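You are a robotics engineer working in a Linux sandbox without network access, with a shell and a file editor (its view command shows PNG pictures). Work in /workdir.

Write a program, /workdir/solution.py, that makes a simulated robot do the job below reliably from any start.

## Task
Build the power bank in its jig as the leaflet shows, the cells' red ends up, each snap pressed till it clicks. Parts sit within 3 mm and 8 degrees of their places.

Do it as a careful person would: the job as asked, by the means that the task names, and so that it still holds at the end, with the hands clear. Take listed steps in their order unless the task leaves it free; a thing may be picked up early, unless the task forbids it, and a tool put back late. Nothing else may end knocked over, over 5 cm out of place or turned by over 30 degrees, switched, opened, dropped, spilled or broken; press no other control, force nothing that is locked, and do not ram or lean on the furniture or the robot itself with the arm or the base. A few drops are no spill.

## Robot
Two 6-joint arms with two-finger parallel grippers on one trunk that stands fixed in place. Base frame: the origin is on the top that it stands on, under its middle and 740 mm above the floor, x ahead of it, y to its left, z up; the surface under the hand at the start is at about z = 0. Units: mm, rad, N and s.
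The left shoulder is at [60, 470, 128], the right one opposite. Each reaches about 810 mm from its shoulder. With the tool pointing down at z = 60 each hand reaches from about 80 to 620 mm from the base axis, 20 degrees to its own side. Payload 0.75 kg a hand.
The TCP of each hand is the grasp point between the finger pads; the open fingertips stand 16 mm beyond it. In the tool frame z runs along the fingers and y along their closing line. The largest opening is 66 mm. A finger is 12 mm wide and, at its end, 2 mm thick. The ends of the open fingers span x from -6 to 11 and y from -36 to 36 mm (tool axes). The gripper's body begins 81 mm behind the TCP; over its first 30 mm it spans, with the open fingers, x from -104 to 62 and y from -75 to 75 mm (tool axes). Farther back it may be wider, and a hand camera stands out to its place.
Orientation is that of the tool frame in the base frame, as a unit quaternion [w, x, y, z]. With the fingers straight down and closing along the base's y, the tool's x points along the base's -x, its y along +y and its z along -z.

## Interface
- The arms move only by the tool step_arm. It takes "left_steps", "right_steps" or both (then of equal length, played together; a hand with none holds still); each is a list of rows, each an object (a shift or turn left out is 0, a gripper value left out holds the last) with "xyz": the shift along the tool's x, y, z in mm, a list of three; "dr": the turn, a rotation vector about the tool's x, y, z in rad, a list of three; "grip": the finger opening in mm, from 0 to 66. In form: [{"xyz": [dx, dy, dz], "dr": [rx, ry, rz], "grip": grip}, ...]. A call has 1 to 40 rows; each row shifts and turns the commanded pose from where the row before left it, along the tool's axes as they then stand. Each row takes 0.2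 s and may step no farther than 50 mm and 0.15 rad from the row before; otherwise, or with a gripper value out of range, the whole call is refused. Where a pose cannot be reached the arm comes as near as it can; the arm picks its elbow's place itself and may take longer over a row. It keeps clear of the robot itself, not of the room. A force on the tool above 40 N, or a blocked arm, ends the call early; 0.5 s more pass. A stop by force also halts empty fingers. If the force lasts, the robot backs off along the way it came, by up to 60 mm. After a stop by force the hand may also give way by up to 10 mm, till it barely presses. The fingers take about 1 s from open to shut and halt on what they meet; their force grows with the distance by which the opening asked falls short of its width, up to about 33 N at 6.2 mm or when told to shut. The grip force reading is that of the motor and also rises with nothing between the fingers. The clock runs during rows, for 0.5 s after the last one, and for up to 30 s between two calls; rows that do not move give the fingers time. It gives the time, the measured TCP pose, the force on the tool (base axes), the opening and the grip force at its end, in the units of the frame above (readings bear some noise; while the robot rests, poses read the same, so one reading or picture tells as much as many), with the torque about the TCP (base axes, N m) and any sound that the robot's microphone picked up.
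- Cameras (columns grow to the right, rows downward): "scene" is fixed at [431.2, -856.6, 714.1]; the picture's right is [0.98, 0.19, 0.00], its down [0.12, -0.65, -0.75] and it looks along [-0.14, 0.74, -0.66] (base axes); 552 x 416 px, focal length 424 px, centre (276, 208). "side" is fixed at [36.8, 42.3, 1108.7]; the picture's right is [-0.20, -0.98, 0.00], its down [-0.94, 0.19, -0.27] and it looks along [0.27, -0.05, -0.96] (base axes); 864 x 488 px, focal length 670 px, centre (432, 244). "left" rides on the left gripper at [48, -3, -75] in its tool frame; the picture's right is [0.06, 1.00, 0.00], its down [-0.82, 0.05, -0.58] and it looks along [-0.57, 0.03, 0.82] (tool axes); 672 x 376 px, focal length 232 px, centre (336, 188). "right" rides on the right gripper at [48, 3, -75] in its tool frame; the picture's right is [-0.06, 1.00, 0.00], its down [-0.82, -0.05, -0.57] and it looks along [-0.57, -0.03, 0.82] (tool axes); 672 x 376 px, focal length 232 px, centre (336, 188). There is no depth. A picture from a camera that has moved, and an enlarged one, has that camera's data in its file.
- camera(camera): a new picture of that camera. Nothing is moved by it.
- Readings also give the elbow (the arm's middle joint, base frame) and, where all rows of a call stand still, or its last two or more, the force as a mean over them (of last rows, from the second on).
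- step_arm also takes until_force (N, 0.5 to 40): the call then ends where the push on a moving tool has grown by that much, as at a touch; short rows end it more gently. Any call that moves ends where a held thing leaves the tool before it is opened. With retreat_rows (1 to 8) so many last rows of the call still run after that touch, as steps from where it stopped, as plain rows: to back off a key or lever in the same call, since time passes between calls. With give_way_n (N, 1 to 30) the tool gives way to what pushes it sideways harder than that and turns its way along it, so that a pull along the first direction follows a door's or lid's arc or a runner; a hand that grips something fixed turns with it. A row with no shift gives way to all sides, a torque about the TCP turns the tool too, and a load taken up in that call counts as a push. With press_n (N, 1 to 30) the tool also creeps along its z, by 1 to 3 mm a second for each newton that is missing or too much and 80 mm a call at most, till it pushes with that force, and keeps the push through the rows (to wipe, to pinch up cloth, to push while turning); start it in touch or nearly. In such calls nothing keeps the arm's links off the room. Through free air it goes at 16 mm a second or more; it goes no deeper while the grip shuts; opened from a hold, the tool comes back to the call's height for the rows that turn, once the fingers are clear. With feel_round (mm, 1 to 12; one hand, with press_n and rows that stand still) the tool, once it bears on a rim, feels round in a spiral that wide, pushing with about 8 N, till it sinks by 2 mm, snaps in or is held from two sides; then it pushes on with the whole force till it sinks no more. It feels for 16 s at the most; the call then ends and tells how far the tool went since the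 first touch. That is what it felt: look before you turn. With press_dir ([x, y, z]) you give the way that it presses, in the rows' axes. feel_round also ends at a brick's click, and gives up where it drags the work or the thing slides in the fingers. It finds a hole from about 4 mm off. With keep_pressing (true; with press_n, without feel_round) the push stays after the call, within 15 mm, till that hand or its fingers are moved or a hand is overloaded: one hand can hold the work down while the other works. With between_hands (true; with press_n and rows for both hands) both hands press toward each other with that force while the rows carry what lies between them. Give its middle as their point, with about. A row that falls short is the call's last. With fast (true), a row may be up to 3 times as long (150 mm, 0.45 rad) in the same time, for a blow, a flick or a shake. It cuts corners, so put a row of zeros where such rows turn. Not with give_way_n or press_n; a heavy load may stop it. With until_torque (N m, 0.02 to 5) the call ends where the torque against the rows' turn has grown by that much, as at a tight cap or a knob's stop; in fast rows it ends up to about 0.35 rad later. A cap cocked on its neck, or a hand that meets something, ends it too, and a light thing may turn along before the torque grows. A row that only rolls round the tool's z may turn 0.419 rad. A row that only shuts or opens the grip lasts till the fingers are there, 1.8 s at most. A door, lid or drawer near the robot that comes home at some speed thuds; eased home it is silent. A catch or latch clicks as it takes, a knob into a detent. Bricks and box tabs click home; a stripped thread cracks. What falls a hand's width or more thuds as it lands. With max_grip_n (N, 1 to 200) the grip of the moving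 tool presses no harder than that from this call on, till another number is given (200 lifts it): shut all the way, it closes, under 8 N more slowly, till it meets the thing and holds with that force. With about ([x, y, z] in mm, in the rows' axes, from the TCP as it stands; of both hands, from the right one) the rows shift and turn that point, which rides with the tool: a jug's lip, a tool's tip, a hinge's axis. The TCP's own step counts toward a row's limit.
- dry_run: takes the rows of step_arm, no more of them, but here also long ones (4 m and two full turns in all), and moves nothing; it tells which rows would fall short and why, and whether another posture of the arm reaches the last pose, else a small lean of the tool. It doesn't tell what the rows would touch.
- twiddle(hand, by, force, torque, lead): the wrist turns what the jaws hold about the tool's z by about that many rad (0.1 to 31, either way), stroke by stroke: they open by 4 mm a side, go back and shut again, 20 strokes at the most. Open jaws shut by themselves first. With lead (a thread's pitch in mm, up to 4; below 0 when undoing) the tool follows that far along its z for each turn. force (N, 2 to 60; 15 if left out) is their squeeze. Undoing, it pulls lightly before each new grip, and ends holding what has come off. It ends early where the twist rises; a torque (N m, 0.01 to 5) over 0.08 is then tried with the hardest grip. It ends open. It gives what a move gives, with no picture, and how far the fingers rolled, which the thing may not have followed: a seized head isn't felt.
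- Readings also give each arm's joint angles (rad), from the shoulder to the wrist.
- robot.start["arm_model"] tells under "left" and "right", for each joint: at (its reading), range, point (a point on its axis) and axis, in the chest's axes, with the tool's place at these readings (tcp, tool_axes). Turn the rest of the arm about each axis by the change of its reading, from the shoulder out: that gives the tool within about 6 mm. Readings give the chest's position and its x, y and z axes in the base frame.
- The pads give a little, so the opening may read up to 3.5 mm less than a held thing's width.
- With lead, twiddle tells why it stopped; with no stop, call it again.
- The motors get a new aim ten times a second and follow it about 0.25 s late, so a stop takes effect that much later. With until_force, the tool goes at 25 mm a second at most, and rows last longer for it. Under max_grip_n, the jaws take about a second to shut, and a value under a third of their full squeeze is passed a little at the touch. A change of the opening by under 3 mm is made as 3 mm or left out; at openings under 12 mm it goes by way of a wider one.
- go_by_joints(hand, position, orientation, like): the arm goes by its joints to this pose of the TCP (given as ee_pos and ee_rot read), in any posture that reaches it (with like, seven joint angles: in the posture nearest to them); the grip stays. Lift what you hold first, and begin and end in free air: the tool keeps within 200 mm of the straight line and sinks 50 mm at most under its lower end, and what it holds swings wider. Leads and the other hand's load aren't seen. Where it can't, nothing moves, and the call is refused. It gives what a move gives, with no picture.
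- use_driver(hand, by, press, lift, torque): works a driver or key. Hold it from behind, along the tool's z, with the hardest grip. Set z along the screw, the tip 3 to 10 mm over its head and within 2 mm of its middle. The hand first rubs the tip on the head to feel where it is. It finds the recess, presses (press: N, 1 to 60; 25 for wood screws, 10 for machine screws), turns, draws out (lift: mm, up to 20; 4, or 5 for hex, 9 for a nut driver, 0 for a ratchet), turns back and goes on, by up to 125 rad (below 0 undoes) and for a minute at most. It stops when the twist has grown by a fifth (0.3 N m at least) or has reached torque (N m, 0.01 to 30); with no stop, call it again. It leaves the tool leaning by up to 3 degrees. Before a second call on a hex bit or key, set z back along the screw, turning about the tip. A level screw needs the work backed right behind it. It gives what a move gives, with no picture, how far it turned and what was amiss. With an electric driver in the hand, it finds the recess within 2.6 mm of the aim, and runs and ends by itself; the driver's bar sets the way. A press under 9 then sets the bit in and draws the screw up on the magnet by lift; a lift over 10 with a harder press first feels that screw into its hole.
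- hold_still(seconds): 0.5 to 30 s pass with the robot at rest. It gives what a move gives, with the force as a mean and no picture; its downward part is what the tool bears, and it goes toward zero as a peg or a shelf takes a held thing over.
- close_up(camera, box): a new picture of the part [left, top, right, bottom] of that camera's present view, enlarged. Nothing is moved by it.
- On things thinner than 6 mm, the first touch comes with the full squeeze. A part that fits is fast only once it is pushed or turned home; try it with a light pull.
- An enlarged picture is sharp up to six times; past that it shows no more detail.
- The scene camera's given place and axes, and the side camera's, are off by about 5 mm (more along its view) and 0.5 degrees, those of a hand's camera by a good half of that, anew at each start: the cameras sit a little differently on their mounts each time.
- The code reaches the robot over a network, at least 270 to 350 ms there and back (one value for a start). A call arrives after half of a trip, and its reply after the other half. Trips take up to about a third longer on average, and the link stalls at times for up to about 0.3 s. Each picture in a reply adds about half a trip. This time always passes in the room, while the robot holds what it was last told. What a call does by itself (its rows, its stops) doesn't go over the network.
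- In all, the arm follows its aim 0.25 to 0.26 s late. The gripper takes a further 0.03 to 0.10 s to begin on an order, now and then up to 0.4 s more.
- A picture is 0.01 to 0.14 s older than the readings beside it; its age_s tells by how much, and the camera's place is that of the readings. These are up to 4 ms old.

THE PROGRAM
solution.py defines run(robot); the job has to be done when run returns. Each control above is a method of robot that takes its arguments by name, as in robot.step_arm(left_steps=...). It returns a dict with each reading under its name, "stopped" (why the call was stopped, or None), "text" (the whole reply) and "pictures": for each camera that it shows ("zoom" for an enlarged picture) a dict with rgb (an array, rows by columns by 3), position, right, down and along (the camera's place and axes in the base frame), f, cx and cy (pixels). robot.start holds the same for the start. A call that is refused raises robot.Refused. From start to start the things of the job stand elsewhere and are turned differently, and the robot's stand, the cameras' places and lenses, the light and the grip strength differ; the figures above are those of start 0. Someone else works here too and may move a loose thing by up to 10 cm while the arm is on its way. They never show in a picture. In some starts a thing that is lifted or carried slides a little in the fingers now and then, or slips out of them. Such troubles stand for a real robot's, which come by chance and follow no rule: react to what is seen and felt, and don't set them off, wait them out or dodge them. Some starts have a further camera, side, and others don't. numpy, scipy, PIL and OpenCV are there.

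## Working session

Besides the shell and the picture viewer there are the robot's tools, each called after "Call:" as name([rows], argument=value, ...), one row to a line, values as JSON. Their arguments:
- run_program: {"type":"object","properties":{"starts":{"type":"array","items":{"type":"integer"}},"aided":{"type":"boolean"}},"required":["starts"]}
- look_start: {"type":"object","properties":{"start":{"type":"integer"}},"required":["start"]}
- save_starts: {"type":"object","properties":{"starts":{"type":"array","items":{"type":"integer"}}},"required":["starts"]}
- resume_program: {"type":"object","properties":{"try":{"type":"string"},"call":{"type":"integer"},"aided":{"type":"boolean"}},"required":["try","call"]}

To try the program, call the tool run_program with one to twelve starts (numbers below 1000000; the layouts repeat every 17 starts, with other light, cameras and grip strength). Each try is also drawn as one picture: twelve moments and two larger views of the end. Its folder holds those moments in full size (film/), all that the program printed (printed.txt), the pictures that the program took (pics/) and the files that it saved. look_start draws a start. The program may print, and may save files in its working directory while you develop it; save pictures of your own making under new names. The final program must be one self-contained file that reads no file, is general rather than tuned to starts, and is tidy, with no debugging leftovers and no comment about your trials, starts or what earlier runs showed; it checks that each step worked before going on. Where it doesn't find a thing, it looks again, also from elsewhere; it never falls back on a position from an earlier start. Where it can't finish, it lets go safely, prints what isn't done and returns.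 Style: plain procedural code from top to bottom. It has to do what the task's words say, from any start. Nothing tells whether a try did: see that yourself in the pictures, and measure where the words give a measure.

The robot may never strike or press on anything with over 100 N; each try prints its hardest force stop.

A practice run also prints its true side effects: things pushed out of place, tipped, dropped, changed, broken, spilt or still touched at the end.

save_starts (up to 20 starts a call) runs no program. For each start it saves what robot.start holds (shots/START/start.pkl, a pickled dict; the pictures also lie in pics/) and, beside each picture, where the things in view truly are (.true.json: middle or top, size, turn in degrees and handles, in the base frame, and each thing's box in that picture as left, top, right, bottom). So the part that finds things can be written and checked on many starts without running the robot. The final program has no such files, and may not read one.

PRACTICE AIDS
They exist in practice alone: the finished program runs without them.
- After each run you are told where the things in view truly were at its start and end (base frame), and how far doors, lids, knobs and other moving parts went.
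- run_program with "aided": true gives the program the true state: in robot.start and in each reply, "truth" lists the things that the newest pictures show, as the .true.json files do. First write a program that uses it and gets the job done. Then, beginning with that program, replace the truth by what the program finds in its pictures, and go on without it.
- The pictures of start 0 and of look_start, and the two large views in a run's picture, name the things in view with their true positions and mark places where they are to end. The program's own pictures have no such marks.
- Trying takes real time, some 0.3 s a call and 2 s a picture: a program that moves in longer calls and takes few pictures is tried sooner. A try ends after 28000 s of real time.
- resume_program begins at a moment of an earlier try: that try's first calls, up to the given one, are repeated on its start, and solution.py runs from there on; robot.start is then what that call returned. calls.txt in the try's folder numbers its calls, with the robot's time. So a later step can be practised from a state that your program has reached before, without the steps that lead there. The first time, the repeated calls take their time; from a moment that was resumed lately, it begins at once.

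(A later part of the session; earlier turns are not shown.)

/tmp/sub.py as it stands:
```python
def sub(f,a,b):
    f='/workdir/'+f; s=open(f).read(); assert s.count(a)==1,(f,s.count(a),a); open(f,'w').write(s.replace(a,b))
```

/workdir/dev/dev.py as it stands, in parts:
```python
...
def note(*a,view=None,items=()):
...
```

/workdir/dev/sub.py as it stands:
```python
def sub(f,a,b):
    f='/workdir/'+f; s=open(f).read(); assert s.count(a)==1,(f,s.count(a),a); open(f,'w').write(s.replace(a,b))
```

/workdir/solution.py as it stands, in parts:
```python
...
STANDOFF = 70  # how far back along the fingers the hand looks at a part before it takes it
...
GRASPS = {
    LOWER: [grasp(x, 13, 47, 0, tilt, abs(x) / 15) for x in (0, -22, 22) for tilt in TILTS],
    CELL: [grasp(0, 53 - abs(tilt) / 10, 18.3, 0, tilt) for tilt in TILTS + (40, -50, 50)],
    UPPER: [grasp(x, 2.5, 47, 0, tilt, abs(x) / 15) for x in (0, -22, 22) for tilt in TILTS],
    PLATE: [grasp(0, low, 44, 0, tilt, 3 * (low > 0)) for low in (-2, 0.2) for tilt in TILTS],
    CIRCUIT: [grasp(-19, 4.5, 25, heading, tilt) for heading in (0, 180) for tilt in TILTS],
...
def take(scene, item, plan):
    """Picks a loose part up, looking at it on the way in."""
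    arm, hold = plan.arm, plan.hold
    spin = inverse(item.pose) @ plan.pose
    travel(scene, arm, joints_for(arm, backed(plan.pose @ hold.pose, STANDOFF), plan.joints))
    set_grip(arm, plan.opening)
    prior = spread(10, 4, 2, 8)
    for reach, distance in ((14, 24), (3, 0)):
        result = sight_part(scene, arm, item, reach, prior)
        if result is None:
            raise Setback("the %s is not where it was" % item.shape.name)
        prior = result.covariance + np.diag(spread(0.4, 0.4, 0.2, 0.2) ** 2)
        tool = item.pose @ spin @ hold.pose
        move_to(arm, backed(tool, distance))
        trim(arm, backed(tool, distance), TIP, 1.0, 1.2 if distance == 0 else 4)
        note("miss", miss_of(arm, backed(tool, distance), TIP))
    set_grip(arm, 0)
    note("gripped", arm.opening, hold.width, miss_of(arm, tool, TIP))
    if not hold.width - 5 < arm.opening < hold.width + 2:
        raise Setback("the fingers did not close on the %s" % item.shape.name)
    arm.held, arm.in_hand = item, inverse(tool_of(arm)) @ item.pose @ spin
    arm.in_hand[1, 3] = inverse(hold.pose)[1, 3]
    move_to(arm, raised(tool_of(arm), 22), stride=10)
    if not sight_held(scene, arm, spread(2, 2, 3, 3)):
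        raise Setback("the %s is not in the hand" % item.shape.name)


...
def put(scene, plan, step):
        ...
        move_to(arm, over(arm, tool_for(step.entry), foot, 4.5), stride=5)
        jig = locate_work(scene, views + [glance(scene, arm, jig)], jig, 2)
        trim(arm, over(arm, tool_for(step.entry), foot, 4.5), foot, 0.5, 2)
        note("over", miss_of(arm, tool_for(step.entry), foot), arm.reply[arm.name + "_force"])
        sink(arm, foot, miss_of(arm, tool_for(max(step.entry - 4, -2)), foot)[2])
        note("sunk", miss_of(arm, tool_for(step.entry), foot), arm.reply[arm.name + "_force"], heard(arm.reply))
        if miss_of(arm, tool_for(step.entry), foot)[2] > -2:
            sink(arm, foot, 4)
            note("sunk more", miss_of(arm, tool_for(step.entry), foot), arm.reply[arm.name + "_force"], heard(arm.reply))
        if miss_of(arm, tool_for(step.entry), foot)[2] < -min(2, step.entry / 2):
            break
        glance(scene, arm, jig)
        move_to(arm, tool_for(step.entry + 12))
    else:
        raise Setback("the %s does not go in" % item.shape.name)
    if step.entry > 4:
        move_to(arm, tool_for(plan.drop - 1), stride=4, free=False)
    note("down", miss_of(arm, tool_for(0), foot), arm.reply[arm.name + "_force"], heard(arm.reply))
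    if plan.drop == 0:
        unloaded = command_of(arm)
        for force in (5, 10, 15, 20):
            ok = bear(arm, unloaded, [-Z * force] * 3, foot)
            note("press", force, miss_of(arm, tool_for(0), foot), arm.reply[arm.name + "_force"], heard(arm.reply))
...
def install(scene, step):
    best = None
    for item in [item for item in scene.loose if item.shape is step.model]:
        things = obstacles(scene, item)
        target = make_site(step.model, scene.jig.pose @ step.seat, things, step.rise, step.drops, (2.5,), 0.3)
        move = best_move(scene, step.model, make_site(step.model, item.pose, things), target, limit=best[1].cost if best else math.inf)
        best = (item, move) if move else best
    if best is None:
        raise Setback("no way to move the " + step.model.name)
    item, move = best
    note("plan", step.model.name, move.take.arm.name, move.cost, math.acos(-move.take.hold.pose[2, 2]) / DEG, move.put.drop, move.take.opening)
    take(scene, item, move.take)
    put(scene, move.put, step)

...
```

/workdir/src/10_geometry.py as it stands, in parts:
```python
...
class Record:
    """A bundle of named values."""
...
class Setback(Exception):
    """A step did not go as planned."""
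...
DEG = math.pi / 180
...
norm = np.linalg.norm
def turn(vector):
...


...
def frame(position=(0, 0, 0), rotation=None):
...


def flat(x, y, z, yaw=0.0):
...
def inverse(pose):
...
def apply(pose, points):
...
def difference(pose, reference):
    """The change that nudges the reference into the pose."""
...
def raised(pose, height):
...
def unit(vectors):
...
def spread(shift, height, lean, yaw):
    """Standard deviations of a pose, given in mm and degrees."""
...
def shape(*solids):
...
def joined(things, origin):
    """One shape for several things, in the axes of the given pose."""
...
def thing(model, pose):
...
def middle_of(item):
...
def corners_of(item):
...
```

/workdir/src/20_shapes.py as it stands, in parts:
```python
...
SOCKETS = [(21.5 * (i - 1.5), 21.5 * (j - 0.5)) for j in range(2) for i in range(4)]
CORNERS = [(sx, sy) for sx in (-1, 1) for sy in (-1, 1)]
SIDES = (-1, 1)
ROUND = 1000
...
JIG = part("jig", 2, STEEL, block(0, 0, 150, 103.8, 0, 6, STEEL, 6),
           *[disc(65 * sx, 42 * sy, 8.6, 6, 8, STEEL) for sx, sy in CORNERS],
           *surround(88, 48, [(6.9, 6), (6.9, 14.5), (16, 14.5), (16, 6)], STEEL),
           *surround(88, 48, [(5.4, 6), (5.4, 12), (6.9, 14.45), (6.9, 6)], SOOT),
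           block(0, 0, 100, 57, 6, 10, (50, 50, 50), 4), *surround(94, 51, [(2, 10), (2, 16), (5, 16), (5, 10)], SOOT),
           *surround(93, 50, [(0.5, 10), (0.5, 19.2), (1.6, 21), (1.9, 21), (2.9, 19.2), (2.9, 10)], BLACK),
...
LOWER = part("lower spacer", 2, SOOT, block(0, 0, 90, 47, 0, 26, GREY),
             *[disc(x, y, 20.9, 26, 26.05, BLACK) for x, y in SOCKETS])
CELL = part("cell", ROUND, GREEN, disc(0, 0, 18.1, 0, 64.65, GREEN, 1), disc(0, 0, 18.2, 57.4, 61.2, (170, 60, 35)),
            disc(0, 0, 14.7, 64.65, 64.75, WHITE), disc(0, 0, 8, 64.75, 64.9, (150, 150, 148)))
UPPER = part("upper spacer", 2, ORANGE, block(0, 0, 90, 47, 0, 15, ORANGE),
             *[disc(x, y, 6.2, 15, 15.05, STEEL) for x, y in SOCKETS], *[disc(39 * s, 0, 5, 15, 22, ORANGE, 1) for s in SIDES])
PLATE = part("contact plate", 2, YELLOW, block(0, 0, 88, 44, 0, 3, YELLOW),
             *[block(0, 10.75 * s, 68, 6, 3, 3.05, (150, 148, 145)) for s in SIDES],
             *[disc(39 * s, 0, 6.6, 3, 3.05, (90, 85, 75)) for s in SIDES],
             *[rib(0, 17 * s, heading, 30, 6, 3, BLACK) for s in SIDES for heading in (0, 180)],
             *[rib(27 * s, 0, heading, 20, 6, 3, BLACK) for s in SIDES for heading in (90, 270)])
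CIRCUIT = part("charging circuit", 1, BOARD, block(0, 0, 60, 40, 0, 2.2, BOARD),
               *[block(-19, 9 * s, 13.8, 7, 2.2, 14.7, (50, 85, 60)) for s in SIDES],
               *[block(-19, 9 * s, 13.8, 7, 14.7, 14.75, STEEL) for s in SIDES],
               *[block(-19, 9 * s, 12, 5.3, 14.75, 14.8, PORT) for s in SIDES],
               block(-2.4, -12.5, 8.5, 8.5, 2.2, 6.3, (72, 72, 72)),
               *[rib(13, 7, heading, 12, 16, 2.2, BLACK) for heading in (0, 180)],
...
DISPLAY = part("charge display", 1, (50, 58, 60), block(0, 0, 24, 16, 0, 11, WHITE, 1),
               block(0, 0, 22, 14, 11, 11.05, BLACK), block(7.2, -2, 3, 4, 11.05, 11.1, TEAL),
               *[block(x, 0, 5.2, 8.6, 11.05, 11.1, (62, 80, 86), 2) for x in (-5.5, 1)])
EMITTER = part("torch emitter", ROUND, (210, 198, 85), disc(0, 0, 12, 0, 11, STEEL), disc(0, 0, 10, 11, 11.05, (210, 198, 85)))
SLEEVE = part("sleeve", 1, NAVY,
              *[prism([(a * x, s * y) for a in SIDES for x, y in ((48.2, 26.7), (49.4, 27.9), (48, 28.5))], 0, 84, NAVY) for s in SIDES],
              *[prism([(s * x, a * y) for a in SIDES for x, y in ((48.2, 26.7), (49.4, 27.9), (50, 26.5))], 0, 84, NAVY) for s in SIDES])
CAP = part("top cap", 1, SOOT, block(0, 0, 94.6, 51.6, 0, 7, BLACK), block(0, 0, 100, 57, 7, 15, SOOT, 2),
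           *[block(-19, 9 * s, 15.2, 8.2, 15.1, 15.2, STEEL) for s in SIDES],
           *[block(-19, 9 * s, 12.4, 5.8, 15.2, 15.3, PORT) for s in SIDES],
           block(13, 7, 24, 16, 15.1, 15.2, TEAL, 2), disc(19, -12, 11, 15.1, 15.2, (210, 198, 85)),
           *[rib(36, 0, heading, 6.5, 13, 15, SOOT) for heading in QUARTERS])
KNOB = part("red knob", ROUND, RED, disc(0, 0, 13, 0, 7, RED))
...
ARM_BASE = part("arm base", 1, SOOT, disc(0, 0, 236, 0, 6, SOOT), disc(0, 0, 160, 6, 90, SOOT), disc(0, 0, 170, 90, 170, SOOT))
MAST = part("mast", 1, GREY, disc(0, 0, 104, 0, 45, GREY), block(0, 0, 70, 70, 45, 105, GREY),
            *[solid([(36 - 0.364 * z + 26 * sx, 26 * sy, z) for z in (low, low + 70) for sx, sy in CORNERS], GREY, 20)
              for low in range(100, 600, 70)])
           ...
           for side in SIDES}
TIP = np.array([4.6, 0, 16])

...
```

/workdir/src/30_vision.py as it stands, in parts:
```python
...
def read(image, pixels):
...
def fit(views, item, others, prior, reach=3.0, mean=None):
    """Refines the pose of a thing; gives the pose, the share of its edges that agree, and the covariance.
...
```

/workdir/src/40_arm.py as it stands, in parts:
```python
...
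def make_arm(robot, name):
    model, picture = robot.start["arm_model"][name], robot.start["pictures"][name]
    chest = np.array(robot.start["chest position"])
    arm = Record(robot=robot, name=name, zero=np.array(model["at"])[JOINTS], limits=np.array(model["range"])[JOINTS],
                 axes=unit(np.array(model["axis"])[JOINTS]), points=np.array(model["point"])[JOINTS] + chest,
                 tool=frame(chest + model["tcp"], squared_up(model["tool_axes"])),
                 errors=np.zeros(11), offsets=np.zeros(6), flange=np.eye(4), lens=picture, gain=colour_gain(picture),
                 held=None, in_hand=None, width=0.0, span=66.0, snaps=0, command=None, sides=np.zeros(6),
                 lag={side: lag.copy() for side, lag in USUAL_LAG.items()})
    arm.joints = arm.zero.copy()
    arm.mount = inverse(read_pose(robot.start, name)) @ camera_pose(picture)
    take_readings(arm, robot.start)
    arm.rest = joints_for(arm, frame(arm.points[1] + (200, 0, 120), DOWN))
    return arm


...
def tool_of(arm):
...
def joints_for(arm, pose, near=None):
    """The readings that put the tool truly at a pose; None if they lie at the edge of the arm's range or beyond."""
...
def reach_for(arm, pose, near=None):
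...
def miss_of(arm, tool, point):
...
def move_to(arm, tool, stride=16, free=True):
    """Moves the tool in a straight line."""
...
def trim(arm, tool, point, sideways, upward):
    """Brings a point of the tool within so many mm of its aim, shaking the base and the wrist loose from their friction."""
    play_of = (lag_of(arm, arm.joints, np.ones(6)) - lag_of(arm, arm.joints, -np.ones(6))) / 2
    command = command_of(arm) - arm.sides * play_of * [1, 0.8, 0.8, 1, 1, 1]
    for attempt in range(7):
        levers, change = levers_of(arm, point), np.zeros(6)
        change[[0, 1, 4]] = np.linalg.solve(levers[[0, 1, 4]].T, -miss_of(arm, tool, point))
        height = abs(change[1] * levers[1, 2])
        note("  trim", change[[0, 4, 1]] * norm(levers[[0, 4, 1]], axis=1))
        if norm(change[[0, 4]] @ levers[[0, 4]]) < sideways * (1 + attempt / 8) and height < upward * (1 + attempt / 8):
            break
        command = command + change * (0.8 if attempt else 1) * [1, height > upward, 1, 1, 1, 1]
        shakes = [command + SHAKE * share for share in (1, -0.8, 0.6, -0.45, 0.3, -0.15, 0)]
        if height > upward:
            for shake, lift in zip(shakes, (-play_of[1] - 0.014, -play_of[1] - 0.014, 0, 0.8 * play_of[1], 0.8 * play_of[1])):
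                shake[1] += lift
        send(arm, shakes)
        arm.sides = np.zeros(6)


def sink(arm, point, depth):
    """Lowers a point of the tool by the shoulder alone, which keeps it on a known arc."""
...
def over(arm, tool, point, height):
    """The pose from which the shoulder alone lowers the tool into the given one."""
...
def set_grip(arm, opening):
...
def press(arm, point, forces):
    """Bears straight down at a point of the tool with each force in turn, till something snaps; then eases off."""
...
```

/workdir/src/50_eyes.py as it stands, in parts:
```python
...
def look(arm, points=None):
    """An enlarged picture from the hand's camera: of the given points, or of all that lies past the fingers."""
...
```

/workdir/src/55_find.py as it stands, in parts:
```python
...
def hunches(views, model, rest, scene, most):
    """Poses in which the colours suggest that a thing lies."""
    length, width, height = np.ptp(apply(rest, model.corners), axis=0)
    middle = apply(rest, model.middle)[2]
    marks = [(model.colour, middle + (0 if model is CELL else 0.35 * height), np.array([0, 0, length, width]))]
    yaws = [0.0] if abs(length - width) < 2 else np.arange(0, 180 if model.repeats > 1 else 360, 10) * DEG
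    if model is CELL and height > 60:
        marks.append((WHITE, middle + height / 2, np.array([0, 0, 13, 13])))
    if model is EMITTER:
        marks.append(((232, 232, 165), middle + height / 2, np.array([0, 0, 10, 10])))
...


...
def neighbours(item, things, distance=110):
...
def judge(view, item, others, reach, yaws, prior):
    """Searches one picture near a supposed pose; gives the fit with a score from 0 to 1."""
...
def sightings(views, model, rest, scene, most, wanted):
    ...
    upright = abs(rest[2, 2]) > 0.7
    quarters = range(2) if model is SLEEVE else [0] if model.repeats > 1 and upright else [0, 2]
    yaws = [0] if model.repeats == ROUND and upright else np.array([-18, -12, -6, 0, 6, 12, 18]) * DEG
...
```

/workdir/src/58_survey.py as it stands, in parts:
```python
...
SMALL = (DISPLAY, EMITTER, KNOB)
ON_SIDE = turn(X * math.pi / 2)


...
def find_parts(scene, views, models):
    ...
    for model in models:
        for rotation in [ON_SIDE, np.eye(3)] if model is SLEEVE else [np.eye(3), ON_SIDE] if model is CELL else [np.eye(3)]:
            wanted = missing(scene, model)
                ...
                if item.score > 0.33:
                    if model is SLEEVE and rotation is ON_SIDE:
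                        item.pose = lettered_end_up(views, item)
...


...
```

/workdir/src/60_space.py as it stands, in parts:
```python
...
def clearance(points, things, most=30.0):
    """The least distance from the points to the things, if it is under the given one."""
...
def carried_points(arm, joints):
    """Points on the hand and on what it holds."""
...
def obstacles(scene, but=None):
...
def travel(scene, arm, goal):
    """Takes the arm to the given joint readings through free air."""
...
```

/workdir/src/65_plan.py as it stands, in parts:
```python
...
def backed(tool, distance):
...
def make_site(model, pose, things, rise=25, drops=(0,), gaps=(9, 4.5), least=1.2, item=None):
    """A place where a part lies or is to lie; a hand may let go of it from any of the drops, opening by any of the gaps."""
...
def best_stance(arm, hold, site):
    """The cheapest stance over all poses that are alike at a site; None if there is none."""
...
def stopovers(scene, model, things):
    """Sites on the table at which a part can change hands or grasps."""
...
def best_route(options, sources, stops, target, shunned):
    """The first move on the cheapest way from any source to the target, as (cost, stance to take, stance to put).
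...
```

```bash
cd /workdir && export OPENBLAS_NUM_THREADS=1; cat > src/70_handle.py <<'E'

# ---------------------------------------------------------------- taking parts and setting them down

def surroundings(item, margin):
    return np.vstack([corners_of(item) + margin * np.array([x, y, 0]) for x, y in CORNERS])


def sight_part(view, item, others, reach, prior):
    """Corrects the pose of a part from a picture; gives the fit."""
    spins = item.shape.repeats == ROUND and abs(item.pose[2, 2]) > 0.9
    yaws = [0] if spins or reach < 5 else np.array([-8, -4, 0, 4, 8]) * DEG
    result = judge(view, item, others, reach, yaws, prior)
    note("sight", item.shape.name, result.score, result.quality, difference(result.pose, item.pose), view=view, items=[thing(item.shape, result.pose)])
    if result.score < 0.35:
        raise Setback("the %s is not where it was" % item.shape.name)
    result = fit([view], thing(item.shape, result.pose), others, prior, 1.2, item.pose)
    item.pose = result.pose
    return result


def grip_doubt(arm, pose, slide):
    """The covariance of a pose for a held part that may have slid so far between the pads, and turned there."""
    tool, wobble = tool_of(arm), 1.0 if arm.width > 5 else slide
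    carry = np.kron(np.eye(2), tool[:3, :3])
    carry[:3, 3:] = np.cross(np.eye(3), pose[:3, 3] - apply(tool, GRIP_POINT)).T @ tool[:3, :3]
    return carry @ np.diag(np.r_[slide / 2, 0.6, slide / 2, np.array([wobble, slide, wobble]) * DEG] ** 2) @ carry.T


def sight_held(scene, arm, points=np.empty((0, 3))):
    """Finds how the held part sits in the hand; gives the picture, which shows the given points too."""
    item, others, best = arm.held, obstacles(scene), None
    item.pose = tool_of(arm) @ arm.in_hand
    view = look(arm, np.vstack([surroundings(item, 8), points]))
    for twist, slide in ((0, 3), (0, 10), (15, 10), (-15, 10), (30, 10), (-30, 10)):
        pose = view.tool @ frame(GRIP_POINT, turn(Y * twist * DEG)) @ frame(-GRIP_POINT) @ arm.in_hand
        result = fit([view], thing(item.shape, pose), others, grip_doubt(arm, pose, slide), slide)
        result = fit([view], thing(item.shape, result.pose), others, grip_doubt(arm, pose, slide), 1.2, pose)
        if best is None or result.quality > best.quality + 0.1:
            best = result
        if best.quality > 0.7:
            break
    note("held", item.shape.name, best.quality, best.support, difference(inverse(view.tool) @ best.pose, arm.in_hand), view=view, items=[thing(item.shape, best.pose)])
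    if best.quality < 0.4:
        raise Setback("the %s is not to be made out in the hand" % item.shape.name)
    item.pose, arm.in_hand = best.pose, inverse(view.tool) @ best.pose
    view.fingers = view.fingers + [thing(item.shape, item.pose)]
    return view


def take(scene, plan):
    """Picks a loose part up, looking at it on the way in."""
    arm, hold, item = plan.arm, plan.hold, plan.site.item
    planned, spin, others = middle_of(item), inverse(item.pose) @ plan.pose, neighbours(item, obstacles(scene))
    travel(scene, arm, reach_for(arm, backed(plan.pose @ hold.pose, STANDOFF), plan.joints))
    arm.span = plan.opening
    set_grip(arm, arm.span)
    prior = spread(10, 4, 2, 8)
    for reach, distance in ((14, 24), (3, 0)):
        prior = sight_part(look(arm, surroundings(item, reach + 6)), item, others, reach, prior).covariance
        prior = prior + np.diag(spread(0.4, 0.4, 0.2, 0.2) ** 2)
        if norm((middle_of(item) - planned)[:2]) > 8:
            raise Setback("the %s has been moved" % item.shape.name)
        tool = item.pose @ spin @ hold.pose
        move_to(arm, backed(tool, distance))
        trim(arm, backed(tool, distance), TIP, 1.0 if distance == 0 else 2.0, 1.2 if distance == 0 else 4)
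    set_grip(arm, 0)
    note("gripped", arm.opening, hold.width, miss_of(arm, tool, TIP))
    if not max(hold.width - 4, 0.3) < arm.opening < hold.width + 2:
        raise Setback("the fingers did not close on the %s" % item.shape.name)
    arm.held, arm.width, arm.hold = item, hold.width, Record(width=hold.width, cost=0.0)
    arm.in_hand = frame(Y * (apply(inverse(tool_of(arm)) @ tool, TIP)[1] * -1)) @ inverse(tool_of(arm)) @ item.pose @ spin
    move_to(arm, raised(tool_of(arm), 22), stride=10)
    sight_held(scene, arm)


def let_go(arm):
    """Opens the fingers and draws them back along their own length."""
    arm.held = None
    set_grip(arm, arm.span)
    move_to(arm, backed(tool_of(arm), 45))


def tool_for(arm, pose, height=0.0):
    """The pose of the tool that puts the held part so high over the given pose."""
    return raised(pose, height) @ inverse(arm.in_hand)


def set_down(scene, plan):
    """Stands the held part on the table."""
    arm, item = plan.arm, plan.arm.held
    travel(scene, arm, reach_for(arm, tool_for(arm, plan.pose, plan.site.rise), plan.joints))
    sight_held(scene, arm)
    move_to(arm, tool_for(arm, plan.pose, 10))
    sight_held(scene, arm)
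    foot = apply(inverse(tool_for(arm, plan.pose)), apply(plan.pose, item.shape.middle) * [1, 1, 0])
    move_to(arm, over(arm, tool_for(arm, plan.pose), foot, 5), stride=5)
    sink(arm, foot, miss_of(arm, tool_for(arm, plan.pose), foot)[2] + 2.5)
    press(arm, foot, [7])
    note("set down", miss_of(arm, tool_for(arm, plan.pose), foot), arm.reply[arm.name + "_force"])
    item.pose = frame(miss_of(arm, tool_for(arm, plan.pose), foot) * [1, 1, 0]) @ plan.pose
    arm.span = plan.opening
    let_go(arm)


# ---------------------------------------------------------------- putting parts in their seats

def locate_base(scene, step, views, jig, reach):
    """Where the jig would lie for the arm that took these pictures, judged by what the step's part goes onto."""
    standing = [scene.jig] + scene.built
    work, pose = joined(standing, scene.jig.pose), jig
    for span in (reach, 1.5):
        pose = fit(views, thing(work, pose), [], spread(reach / 2, reach / 2, 0.5, 0.5), span, jig).pose
    base = joined([item for item in standing if item.shape is step.base], scene.jig.pose)
    others = [thing(item.shape, pose @ inverse(scene.jig.pose) @ item.pose) for item in standing if item.shape is not step.base]
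    result = fit(views, thing(base, pose), others, spread(0.8, 0.5, 0.15, 1), 2.5)
    result = fit(views, thing(base, result.pose), others, spread(0.8, 0.5, 0.15, 1), 1.2, pose)
    note("base", result.quality, result.support, difference(pose, jig), difference(result.pose, pose), view=views[-1], items=[thing(base, result.pose)])
    return result.pose


def pass_gate(scene, arm, step, seat, gate, views, jig):
    """Lowers the held part past the height at which it meets the rest; gives the pose of the jig as last seen."""
    for _ in range(5):
        move_to(arm, over(arm, tool_for(arm, jig @ seat, gate), arm.in_hand[:3, 3], 4.5), stride=6)
        jig = locate_base(scene, step, views + [sight_held(scene, arm, corners_of(scene.jig))], jig, 2)
        aim, foot = tool_for(arm, jig @ seat, gate), arm.in_hand[:3, 3]
        trim(arm, over(arm, aim, foot, 4.5), foot, 0.5, 2)
        note("over", miss_of(arm, aim, foot), arm.reply[arm.name + "_force"])
        sink(arm, foot, miss_of(arm, aim, foot)[2] + min(4, gate + 1))
        note("sunk", miss_of(arm, aim, foot), arm.reply[arm.name + "_force"], arm.reply.get("heard"))
        if gate < 4 and (norm(miss_of(arm, aim, foot)[:2]) < 1 or arm.snaps):
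            return jig
        if gate > 4 and miss_of(arm, aim, foot)[2] > -2:
            sink(arm, foot, 4)
            note("sunk more", miss_of(arm, aim, foot), arm.reply[arm.name + "_force"], arm.reply.get("heard"))
        if gate > 4 and miss_of(arm, aim, foot)[2] < -2:
            return jig
        move_to(arm, tool_for(arm, jig @ seat, gate + 12))
    raise Setback("the %s does not go in" % arm.held.shape.name)


def misfit(scene, arm, step, item, seat, jig):
    """Looks at a part that was let go at its seat; gives how far it is off."""
    item.pose = jig @ seat
    view = look(arm, np.vstack([corners_of(scene.jig), surroundings(item, 8)]))
    view.fingers = view.fingers + [item]
    jig = locate_base(scene, step, [view], jig, 2.5)
    view = look(arm, surroundings(item, 12))
    others = [thing(other.shape, jig @ inverse(scene.jig.pose) @ other.pose) for other in scene.built + [scene.jig]]
    result = fit([view], thing(item.shape, jig @ seat), others, spread(2, 6, 3, 3), 6)
    result = fit([view], thing(item.shape, result.pose), others, spread(2, 6, 3, 3), 1.5, jig @ seat)
    note("seated", result.quality, difference(inverse(jig) @ result.pose, seat), view=view, items=[thing(item.shape, result.pose)])
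    item.pose = result.pose
    if result.quality < 0.4:
        raise Setback("the %s is not to be seen in its seat" % item.shape.name)
    return difference(inverse(jig) @ result.pose, seat)


def press_home(scene, arm, item, spot):
    """Presses on a spot of a part with the shut fingertips."""
    site = make_site(KNOB, frame(apply(item.pose, spot) + 3 * Z), obstacles(scene), gaps=(0,))
    plans = [plan for plan in (best_stance(arm, hold, site) for hold in FINGERTIP_HOLDS) if plan]
    if not plans:
        raise Setback("no way to press on the " + item.shape.name)
    plan = min(plans, key=lambda plan: plan.cost)
    tool = plan.pose @ plan.hold.pose
    travel(scene, arm, reach_for(arm, raised(tool, 25), plan.joints))
    sight_part(look(arm, surroundings(item, 10)), item, neighbours(item, obstacles(scene)), 4, spread(2, 1.5, 1, 1))
    set_grip(arm, 0)
    tip = TIP + X * HALF_TIP * np.clip(-8 * tool[2, 0], -1, 1)
    tool = frame(apply(item.pose, spot) - apply(tool, tip)) @ tool
    move_to(arm, over(arm, tool, tip, 5), stride=8)
    trim(arm, over(arm, tool, tip, 5), tip, 1.2, 3)
    sink(arm, tip, miss_of(arm, tool, tip)[2] + 2)
    note("touch", miss_of(arm, tool, tip), arm.reply[arm.name + "_force"])
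    if not arm.snaps:
        press(arm, tip, (12, 20, 27, 33, 38, 46, 55))
    move_to(arm, raised(tool_of(arm), 30), stride=10)
    set_grip(arm, 66)


def put_in(scene, plan, step):
    """Brings the held part into its seat and makes sure that it sits there."""
    arm, item, jig = plan.arm, plan.arm.held, scene.jig.pose
    seat, arm.span, arm.snaps, views = inverse(jig) @ plan.pose, plan.opening, 0, []
    travel(scene, arm, reach_for(arm, tool_for(arm, plan.pose, step.rise), plan.joints))
    for side in SIDES if item.shape.radius > 36 else ():
        above = tool_for(arm, plan.pose, step.rise)
        aside = frame(side * 45 * unit(above[:3, 1] * [1, 1, 0])) @ above
        joints = joints_for(arm, aside, plan.joints)
        if joints is not None and clearance(carried_points(arm, joints), obstacles(scene)) > 6:
            move_to(arm, aside)
            views.append(sight_held(scene, arm, corners_of(scene.jig)))
    move_to(arm, tool_for(arm, plan.pose, step.rise))
    views.append(sight_held(scene, arm, corners_of(scene.jig)))
    jig = locate_base(scene, step, views, jig, 5)
    for gate in step.gates:
        move_to(arm, tool_for(arm, jig @ seat, gate + 12), stride=10)
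        jig = pass_gate(scene, arm, step, seat, gate, views, jig)
    if step.gates[-1] > 4:
        move_to(arm, tool_for(arm, jig @ seat, plan.drop - 1), stride=4, free=False)
    note("down", miss_of(arm, tool_for(arm, jig @ seat), arm.in_hand[:3, 3]), arm.reply[arm.name + "_force"])
    if plan.drop == 0 and not arm.snaps:
        press(arm, arm.in_hand[:3, 3], step.forces)
    note("pressed", miss_of(arm, tool_for(arm, jig @ seat), arm.in_hand[:3, 3]), arm.snaps)
    let_go(arm)
    off = misfit(scene, arm, step, item, seat, jig)
    if step.snap is not None and not arm.snaps:
        press_home(scene, arm, item, step.snap)
        off = misfit(scene, arm, step, item, seat, jig)
        note("snaps", arm.snaps)
    if norm(off[:2]) > 2.8 or abs(off[2]) > 3 or norm(off[3:]) > 5 * DEG:
        raise Setback("the %s does not sit in its seat" % item.shape.name)
    scene.loose.remove(item)
    item.pose = scene.jig.pose @ seat
    scene.built.append(item)
E
cat > src/80_job.py <<'E'

# ---------------------------------------------------------------- the job

def step_of(model, base, place, gates, rise, drops=(0,), forces=(12,), snap=None):
    """A part, the part that it goes onto, and its place on the jig.

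    Heights over that place: gates, where it meets the rest; rise, where it is clear; drops, where it may be let go.
    forces press it in while it is held; snap is where a fingertip presses a part that has to click.
    """
    return Record(model=model, base=base, seat=flat(*place), gates=gates, rise=rise, drops=drops, forces=forces, snap=snap)


FIRM = (10, 16, 22)
STEPS = [step_of(LOWER, JIG, (0, 0, 10), (11,), 40, snap=(0, 0, 26)),
         *[step_of(CELL, LOWER, (x, y, 10), (26,), 80, (0, 4, 8, 11, 14, 17, 20), (7,)) for x, y in SOCKETS],
         step_of(UPPER, CELL, (0, 0, 63), (12,), 40, snap=(0, 0, 15)),
         step_of(PLATE, UPPER, (0, 0, 78), (7,), 35, (0, 1, 2, 3, 4), snap=(0, 0, 3)),
         step_of(CIRCUIT, PLATE, (0, 0, 81.4), (2,), 30, forces=FIRM, snap=(5, 1, 2.2)),
         step_of(EMITTER, CIRCUIT, (19, -12, 83.6), (2,), 30, forces=FIRM, snap=(0, 0, 11)),
         step_of(DISPLAY, CIRCUIT, (13, 7, 83.6), (2,), 30, forces=FIRM, snap=(0, 0, 11)),
         step_of(SLEEVE, JIG, (0, 0, 16), (68, 5.5), 100, forces=FIRM, snap=(0, 27.6, 84)),
         step_of(CAP, SLEEVE, (0, 0, 93), (7,), 35, (0, 1, 2, 3), FIRM, snap=(0, 0, 15)),
         step_of(KNOB, CAP, (36, 0, 108), (2,), 30, (0, 1), FIRM, snap=(0, 0, 7))]


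def make_scene(robot):
    arms = [make_arm(robot, name) for name in ("left", "right")]
    jig = thing(JIG, np.eye(4))
    fixtures = [jig, thing(MAST, np.eye(4))] + [thing(ARM_BASE, frame(arm.points[1] * [1, 1, 0])) for arm in arms]
    return Record(arms=arms, jig=jig, fixtures=fixtures, loose=[], built=[], sights=[], table=None, shunned=[])


def holder_of(scene):
    return next((arm for arm in scene.arms if arm.held is not None), None)


def next_move(scene, step):
    """The stances for the next move of a step's part: where to take it (None if it is held) and where to put it."""
    model, holder, things = step.model, holder_of(scene), obstacles(scene)
    options = [(arm, GRASPS[model]) for arm in scene.arms]
    target = make_site(model, scene.jig.pose @ step.seat, things, step.rise, step.drops, (2.5,), -1.0 if holder else 0.3)
    if holder:
        holder.hold.pose = inverse(holder.in_hand)
        options, sources = [(holder, [holder.hold])] + options, [make_site(model, holder.held.pose, [])]
    else:
        sources = [make_site(model, item.pose, things, item=item) for item in scene.loose if item.shape is model]
    cost, *move = best_route(options, sources, [], target, scene.shunned)
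    if cost > 2 * MOVE_COST + 8:
        cost, *move = best_route(options, sources, stopovers(scene, model, things), target, scene.shunned)
    if cost == math.inf:
        raise Setback("no way to move the " + model.name)
    note("plan", model.name, move[1].arm.name, cost, "seat" if move[1].site is target else move[1].pose[:3, 3], [round(math.acos(-(m.pose @ m.hold.pose)[2, 2]) / DEG) for m in move if m], move[1].drop, round(time.process_time()))
    return move[0], move[1], move[1].site is target


def install(scene, step):
    for _ in range(6):
        if holder_of(scene) is None:
            take(scene, next_move(scene, step)[0])
        _, plan, final = next_move(scene, step)
        if final:
            return put_in(scene, plan, step)
        set_down(scene, plan)
E
python3 - <<'E'
exec(open('/workdir/dev/sub.py').read())
sub('src/20_shapes.py','TIP = np.array([4.6, 0, 16])','TIP, GRIP_POINT = np.array([4.6, 0, 16]), np.array([4.6, 0, 10])')
sub('src/58_survey.py','ON_SIDE = turn(X * math.pi / 2)\n','')
sub('src/58_survey.py','[ON_SIDE, np.eye(3)] if model is SLEEVE else [np.eye(3), ON_SIDE] if model is CELL else [np.eye(3)]:','ON_SIDE[:1] + UPRIGHT if model is SLEEVE else UPRIGHT + ON_SIDE[:1] if model is CELL else UPRIGHT:')
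sub('src/58_survey.py','rotation is ON_SIDE:','rotation is ON_SIDE[0]:')
sub('src/55_find.py','quarters = range(2) if model is SLEEVE else','quarters = range(2) if model is SLEEVE else')
sub('src/55_find.py','np.arange(0, 180 if model.repeats > 1 else 360, 10)','np.arange(0, 360 if model is CIRCUIT else 180, 10)')
sub('src/40_arm.py','held=None, in_hand=None,','held=None, hold=None, in_hand=None,')
sub('src/40_arm.py','''        note("  trim", change[[0, 4, 1]] * norm(levers[[0, 4, 1]], axis=1))\n''','')
E
grep -n "def lettered_end_up" -A9 src/58_survey.py
```

```text
46:def lettered_end_up(views, sleeve):
47-    """Turns the pose of a lying sleeve so that its z points to the end that the wider line of lettering is nearer to."""
48-    view = max(views, key=lambda view: share_shown(view, sleeve) ** 2 / pixel_size(view, sleeve))
49-    pose = judge(view, sleeve, [], 6, [0], spread(4, 4, 1, 2)).pose
50-    face = 28.5 * np.sign(pose[2, 1])
51-    spots = np.array([[(side * x, face, z + rise) for side in SIDES for x in range(28, 35) for rise in (-2, 0, 2)] for z in (49, 35)])
52-    upper, lower = read(view.rgb, project(view, apply(pose, spots)))[..., 0].mean(1)
53-    return sleeve.pose if upper > lower else sleeve.pose @ frame(Z * 84, turn(Y * math.pi))
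54-
55-
```

```bash
cd /workdir && wc -l src/*.py dev/*.py && cat build.py
```

```text
   217 src/10_geometry.py
    86 src/20_shapes.py
   172 src/30_vision.py
   285 src/40_arm.py
    44 src/50_eyes.py
    68 src/52_calibrate.py
   204 src/55_find.py
   108 src/58_survey.py
   103 src/60_space.py
   194 src/65_plan.py
   216 src/70_handle.py
    63 src/80_job.py
    77 dev/base.py
    48 dev/cal1.py
    53 dev/dev.py
    26 dev/e1.py
    24 dev/e2.py
    17 dev/e3.py
    30 dev/e4.py
     6 dev/e5.py
    13 dev/e6.py
    24 dev/e7.py
    24 dev/e8.py
     8 dev/g0.py
    20 dev/lags.py
     9 dev/m1.py
    38 dev/pv.py
    22 dev/rect.py
    18 dev/runs.py
    50 dev/s0.py
     2 dev/sub.py
     8 dev/t1.py
    42 dev/t2.py
    29 dev/t3.py
    19 dev/t4.py
    13 dev/t5.py
    20 dev/t6.py
    50 dev/vis.py
  2450 total
import sys,glob
parts=[open(f).read() for f in sorted(glob.glob('/workdir/src/*.py'))]
if len(sys.argv)>1: parts+=[open('/workdir/dev/'+n+'.py').read() for n in sys.argv[1:]]
open('/workdir/solution.py','w').write('\n'.join(p.rstrip('\n')+'\n' for p in parts))
```

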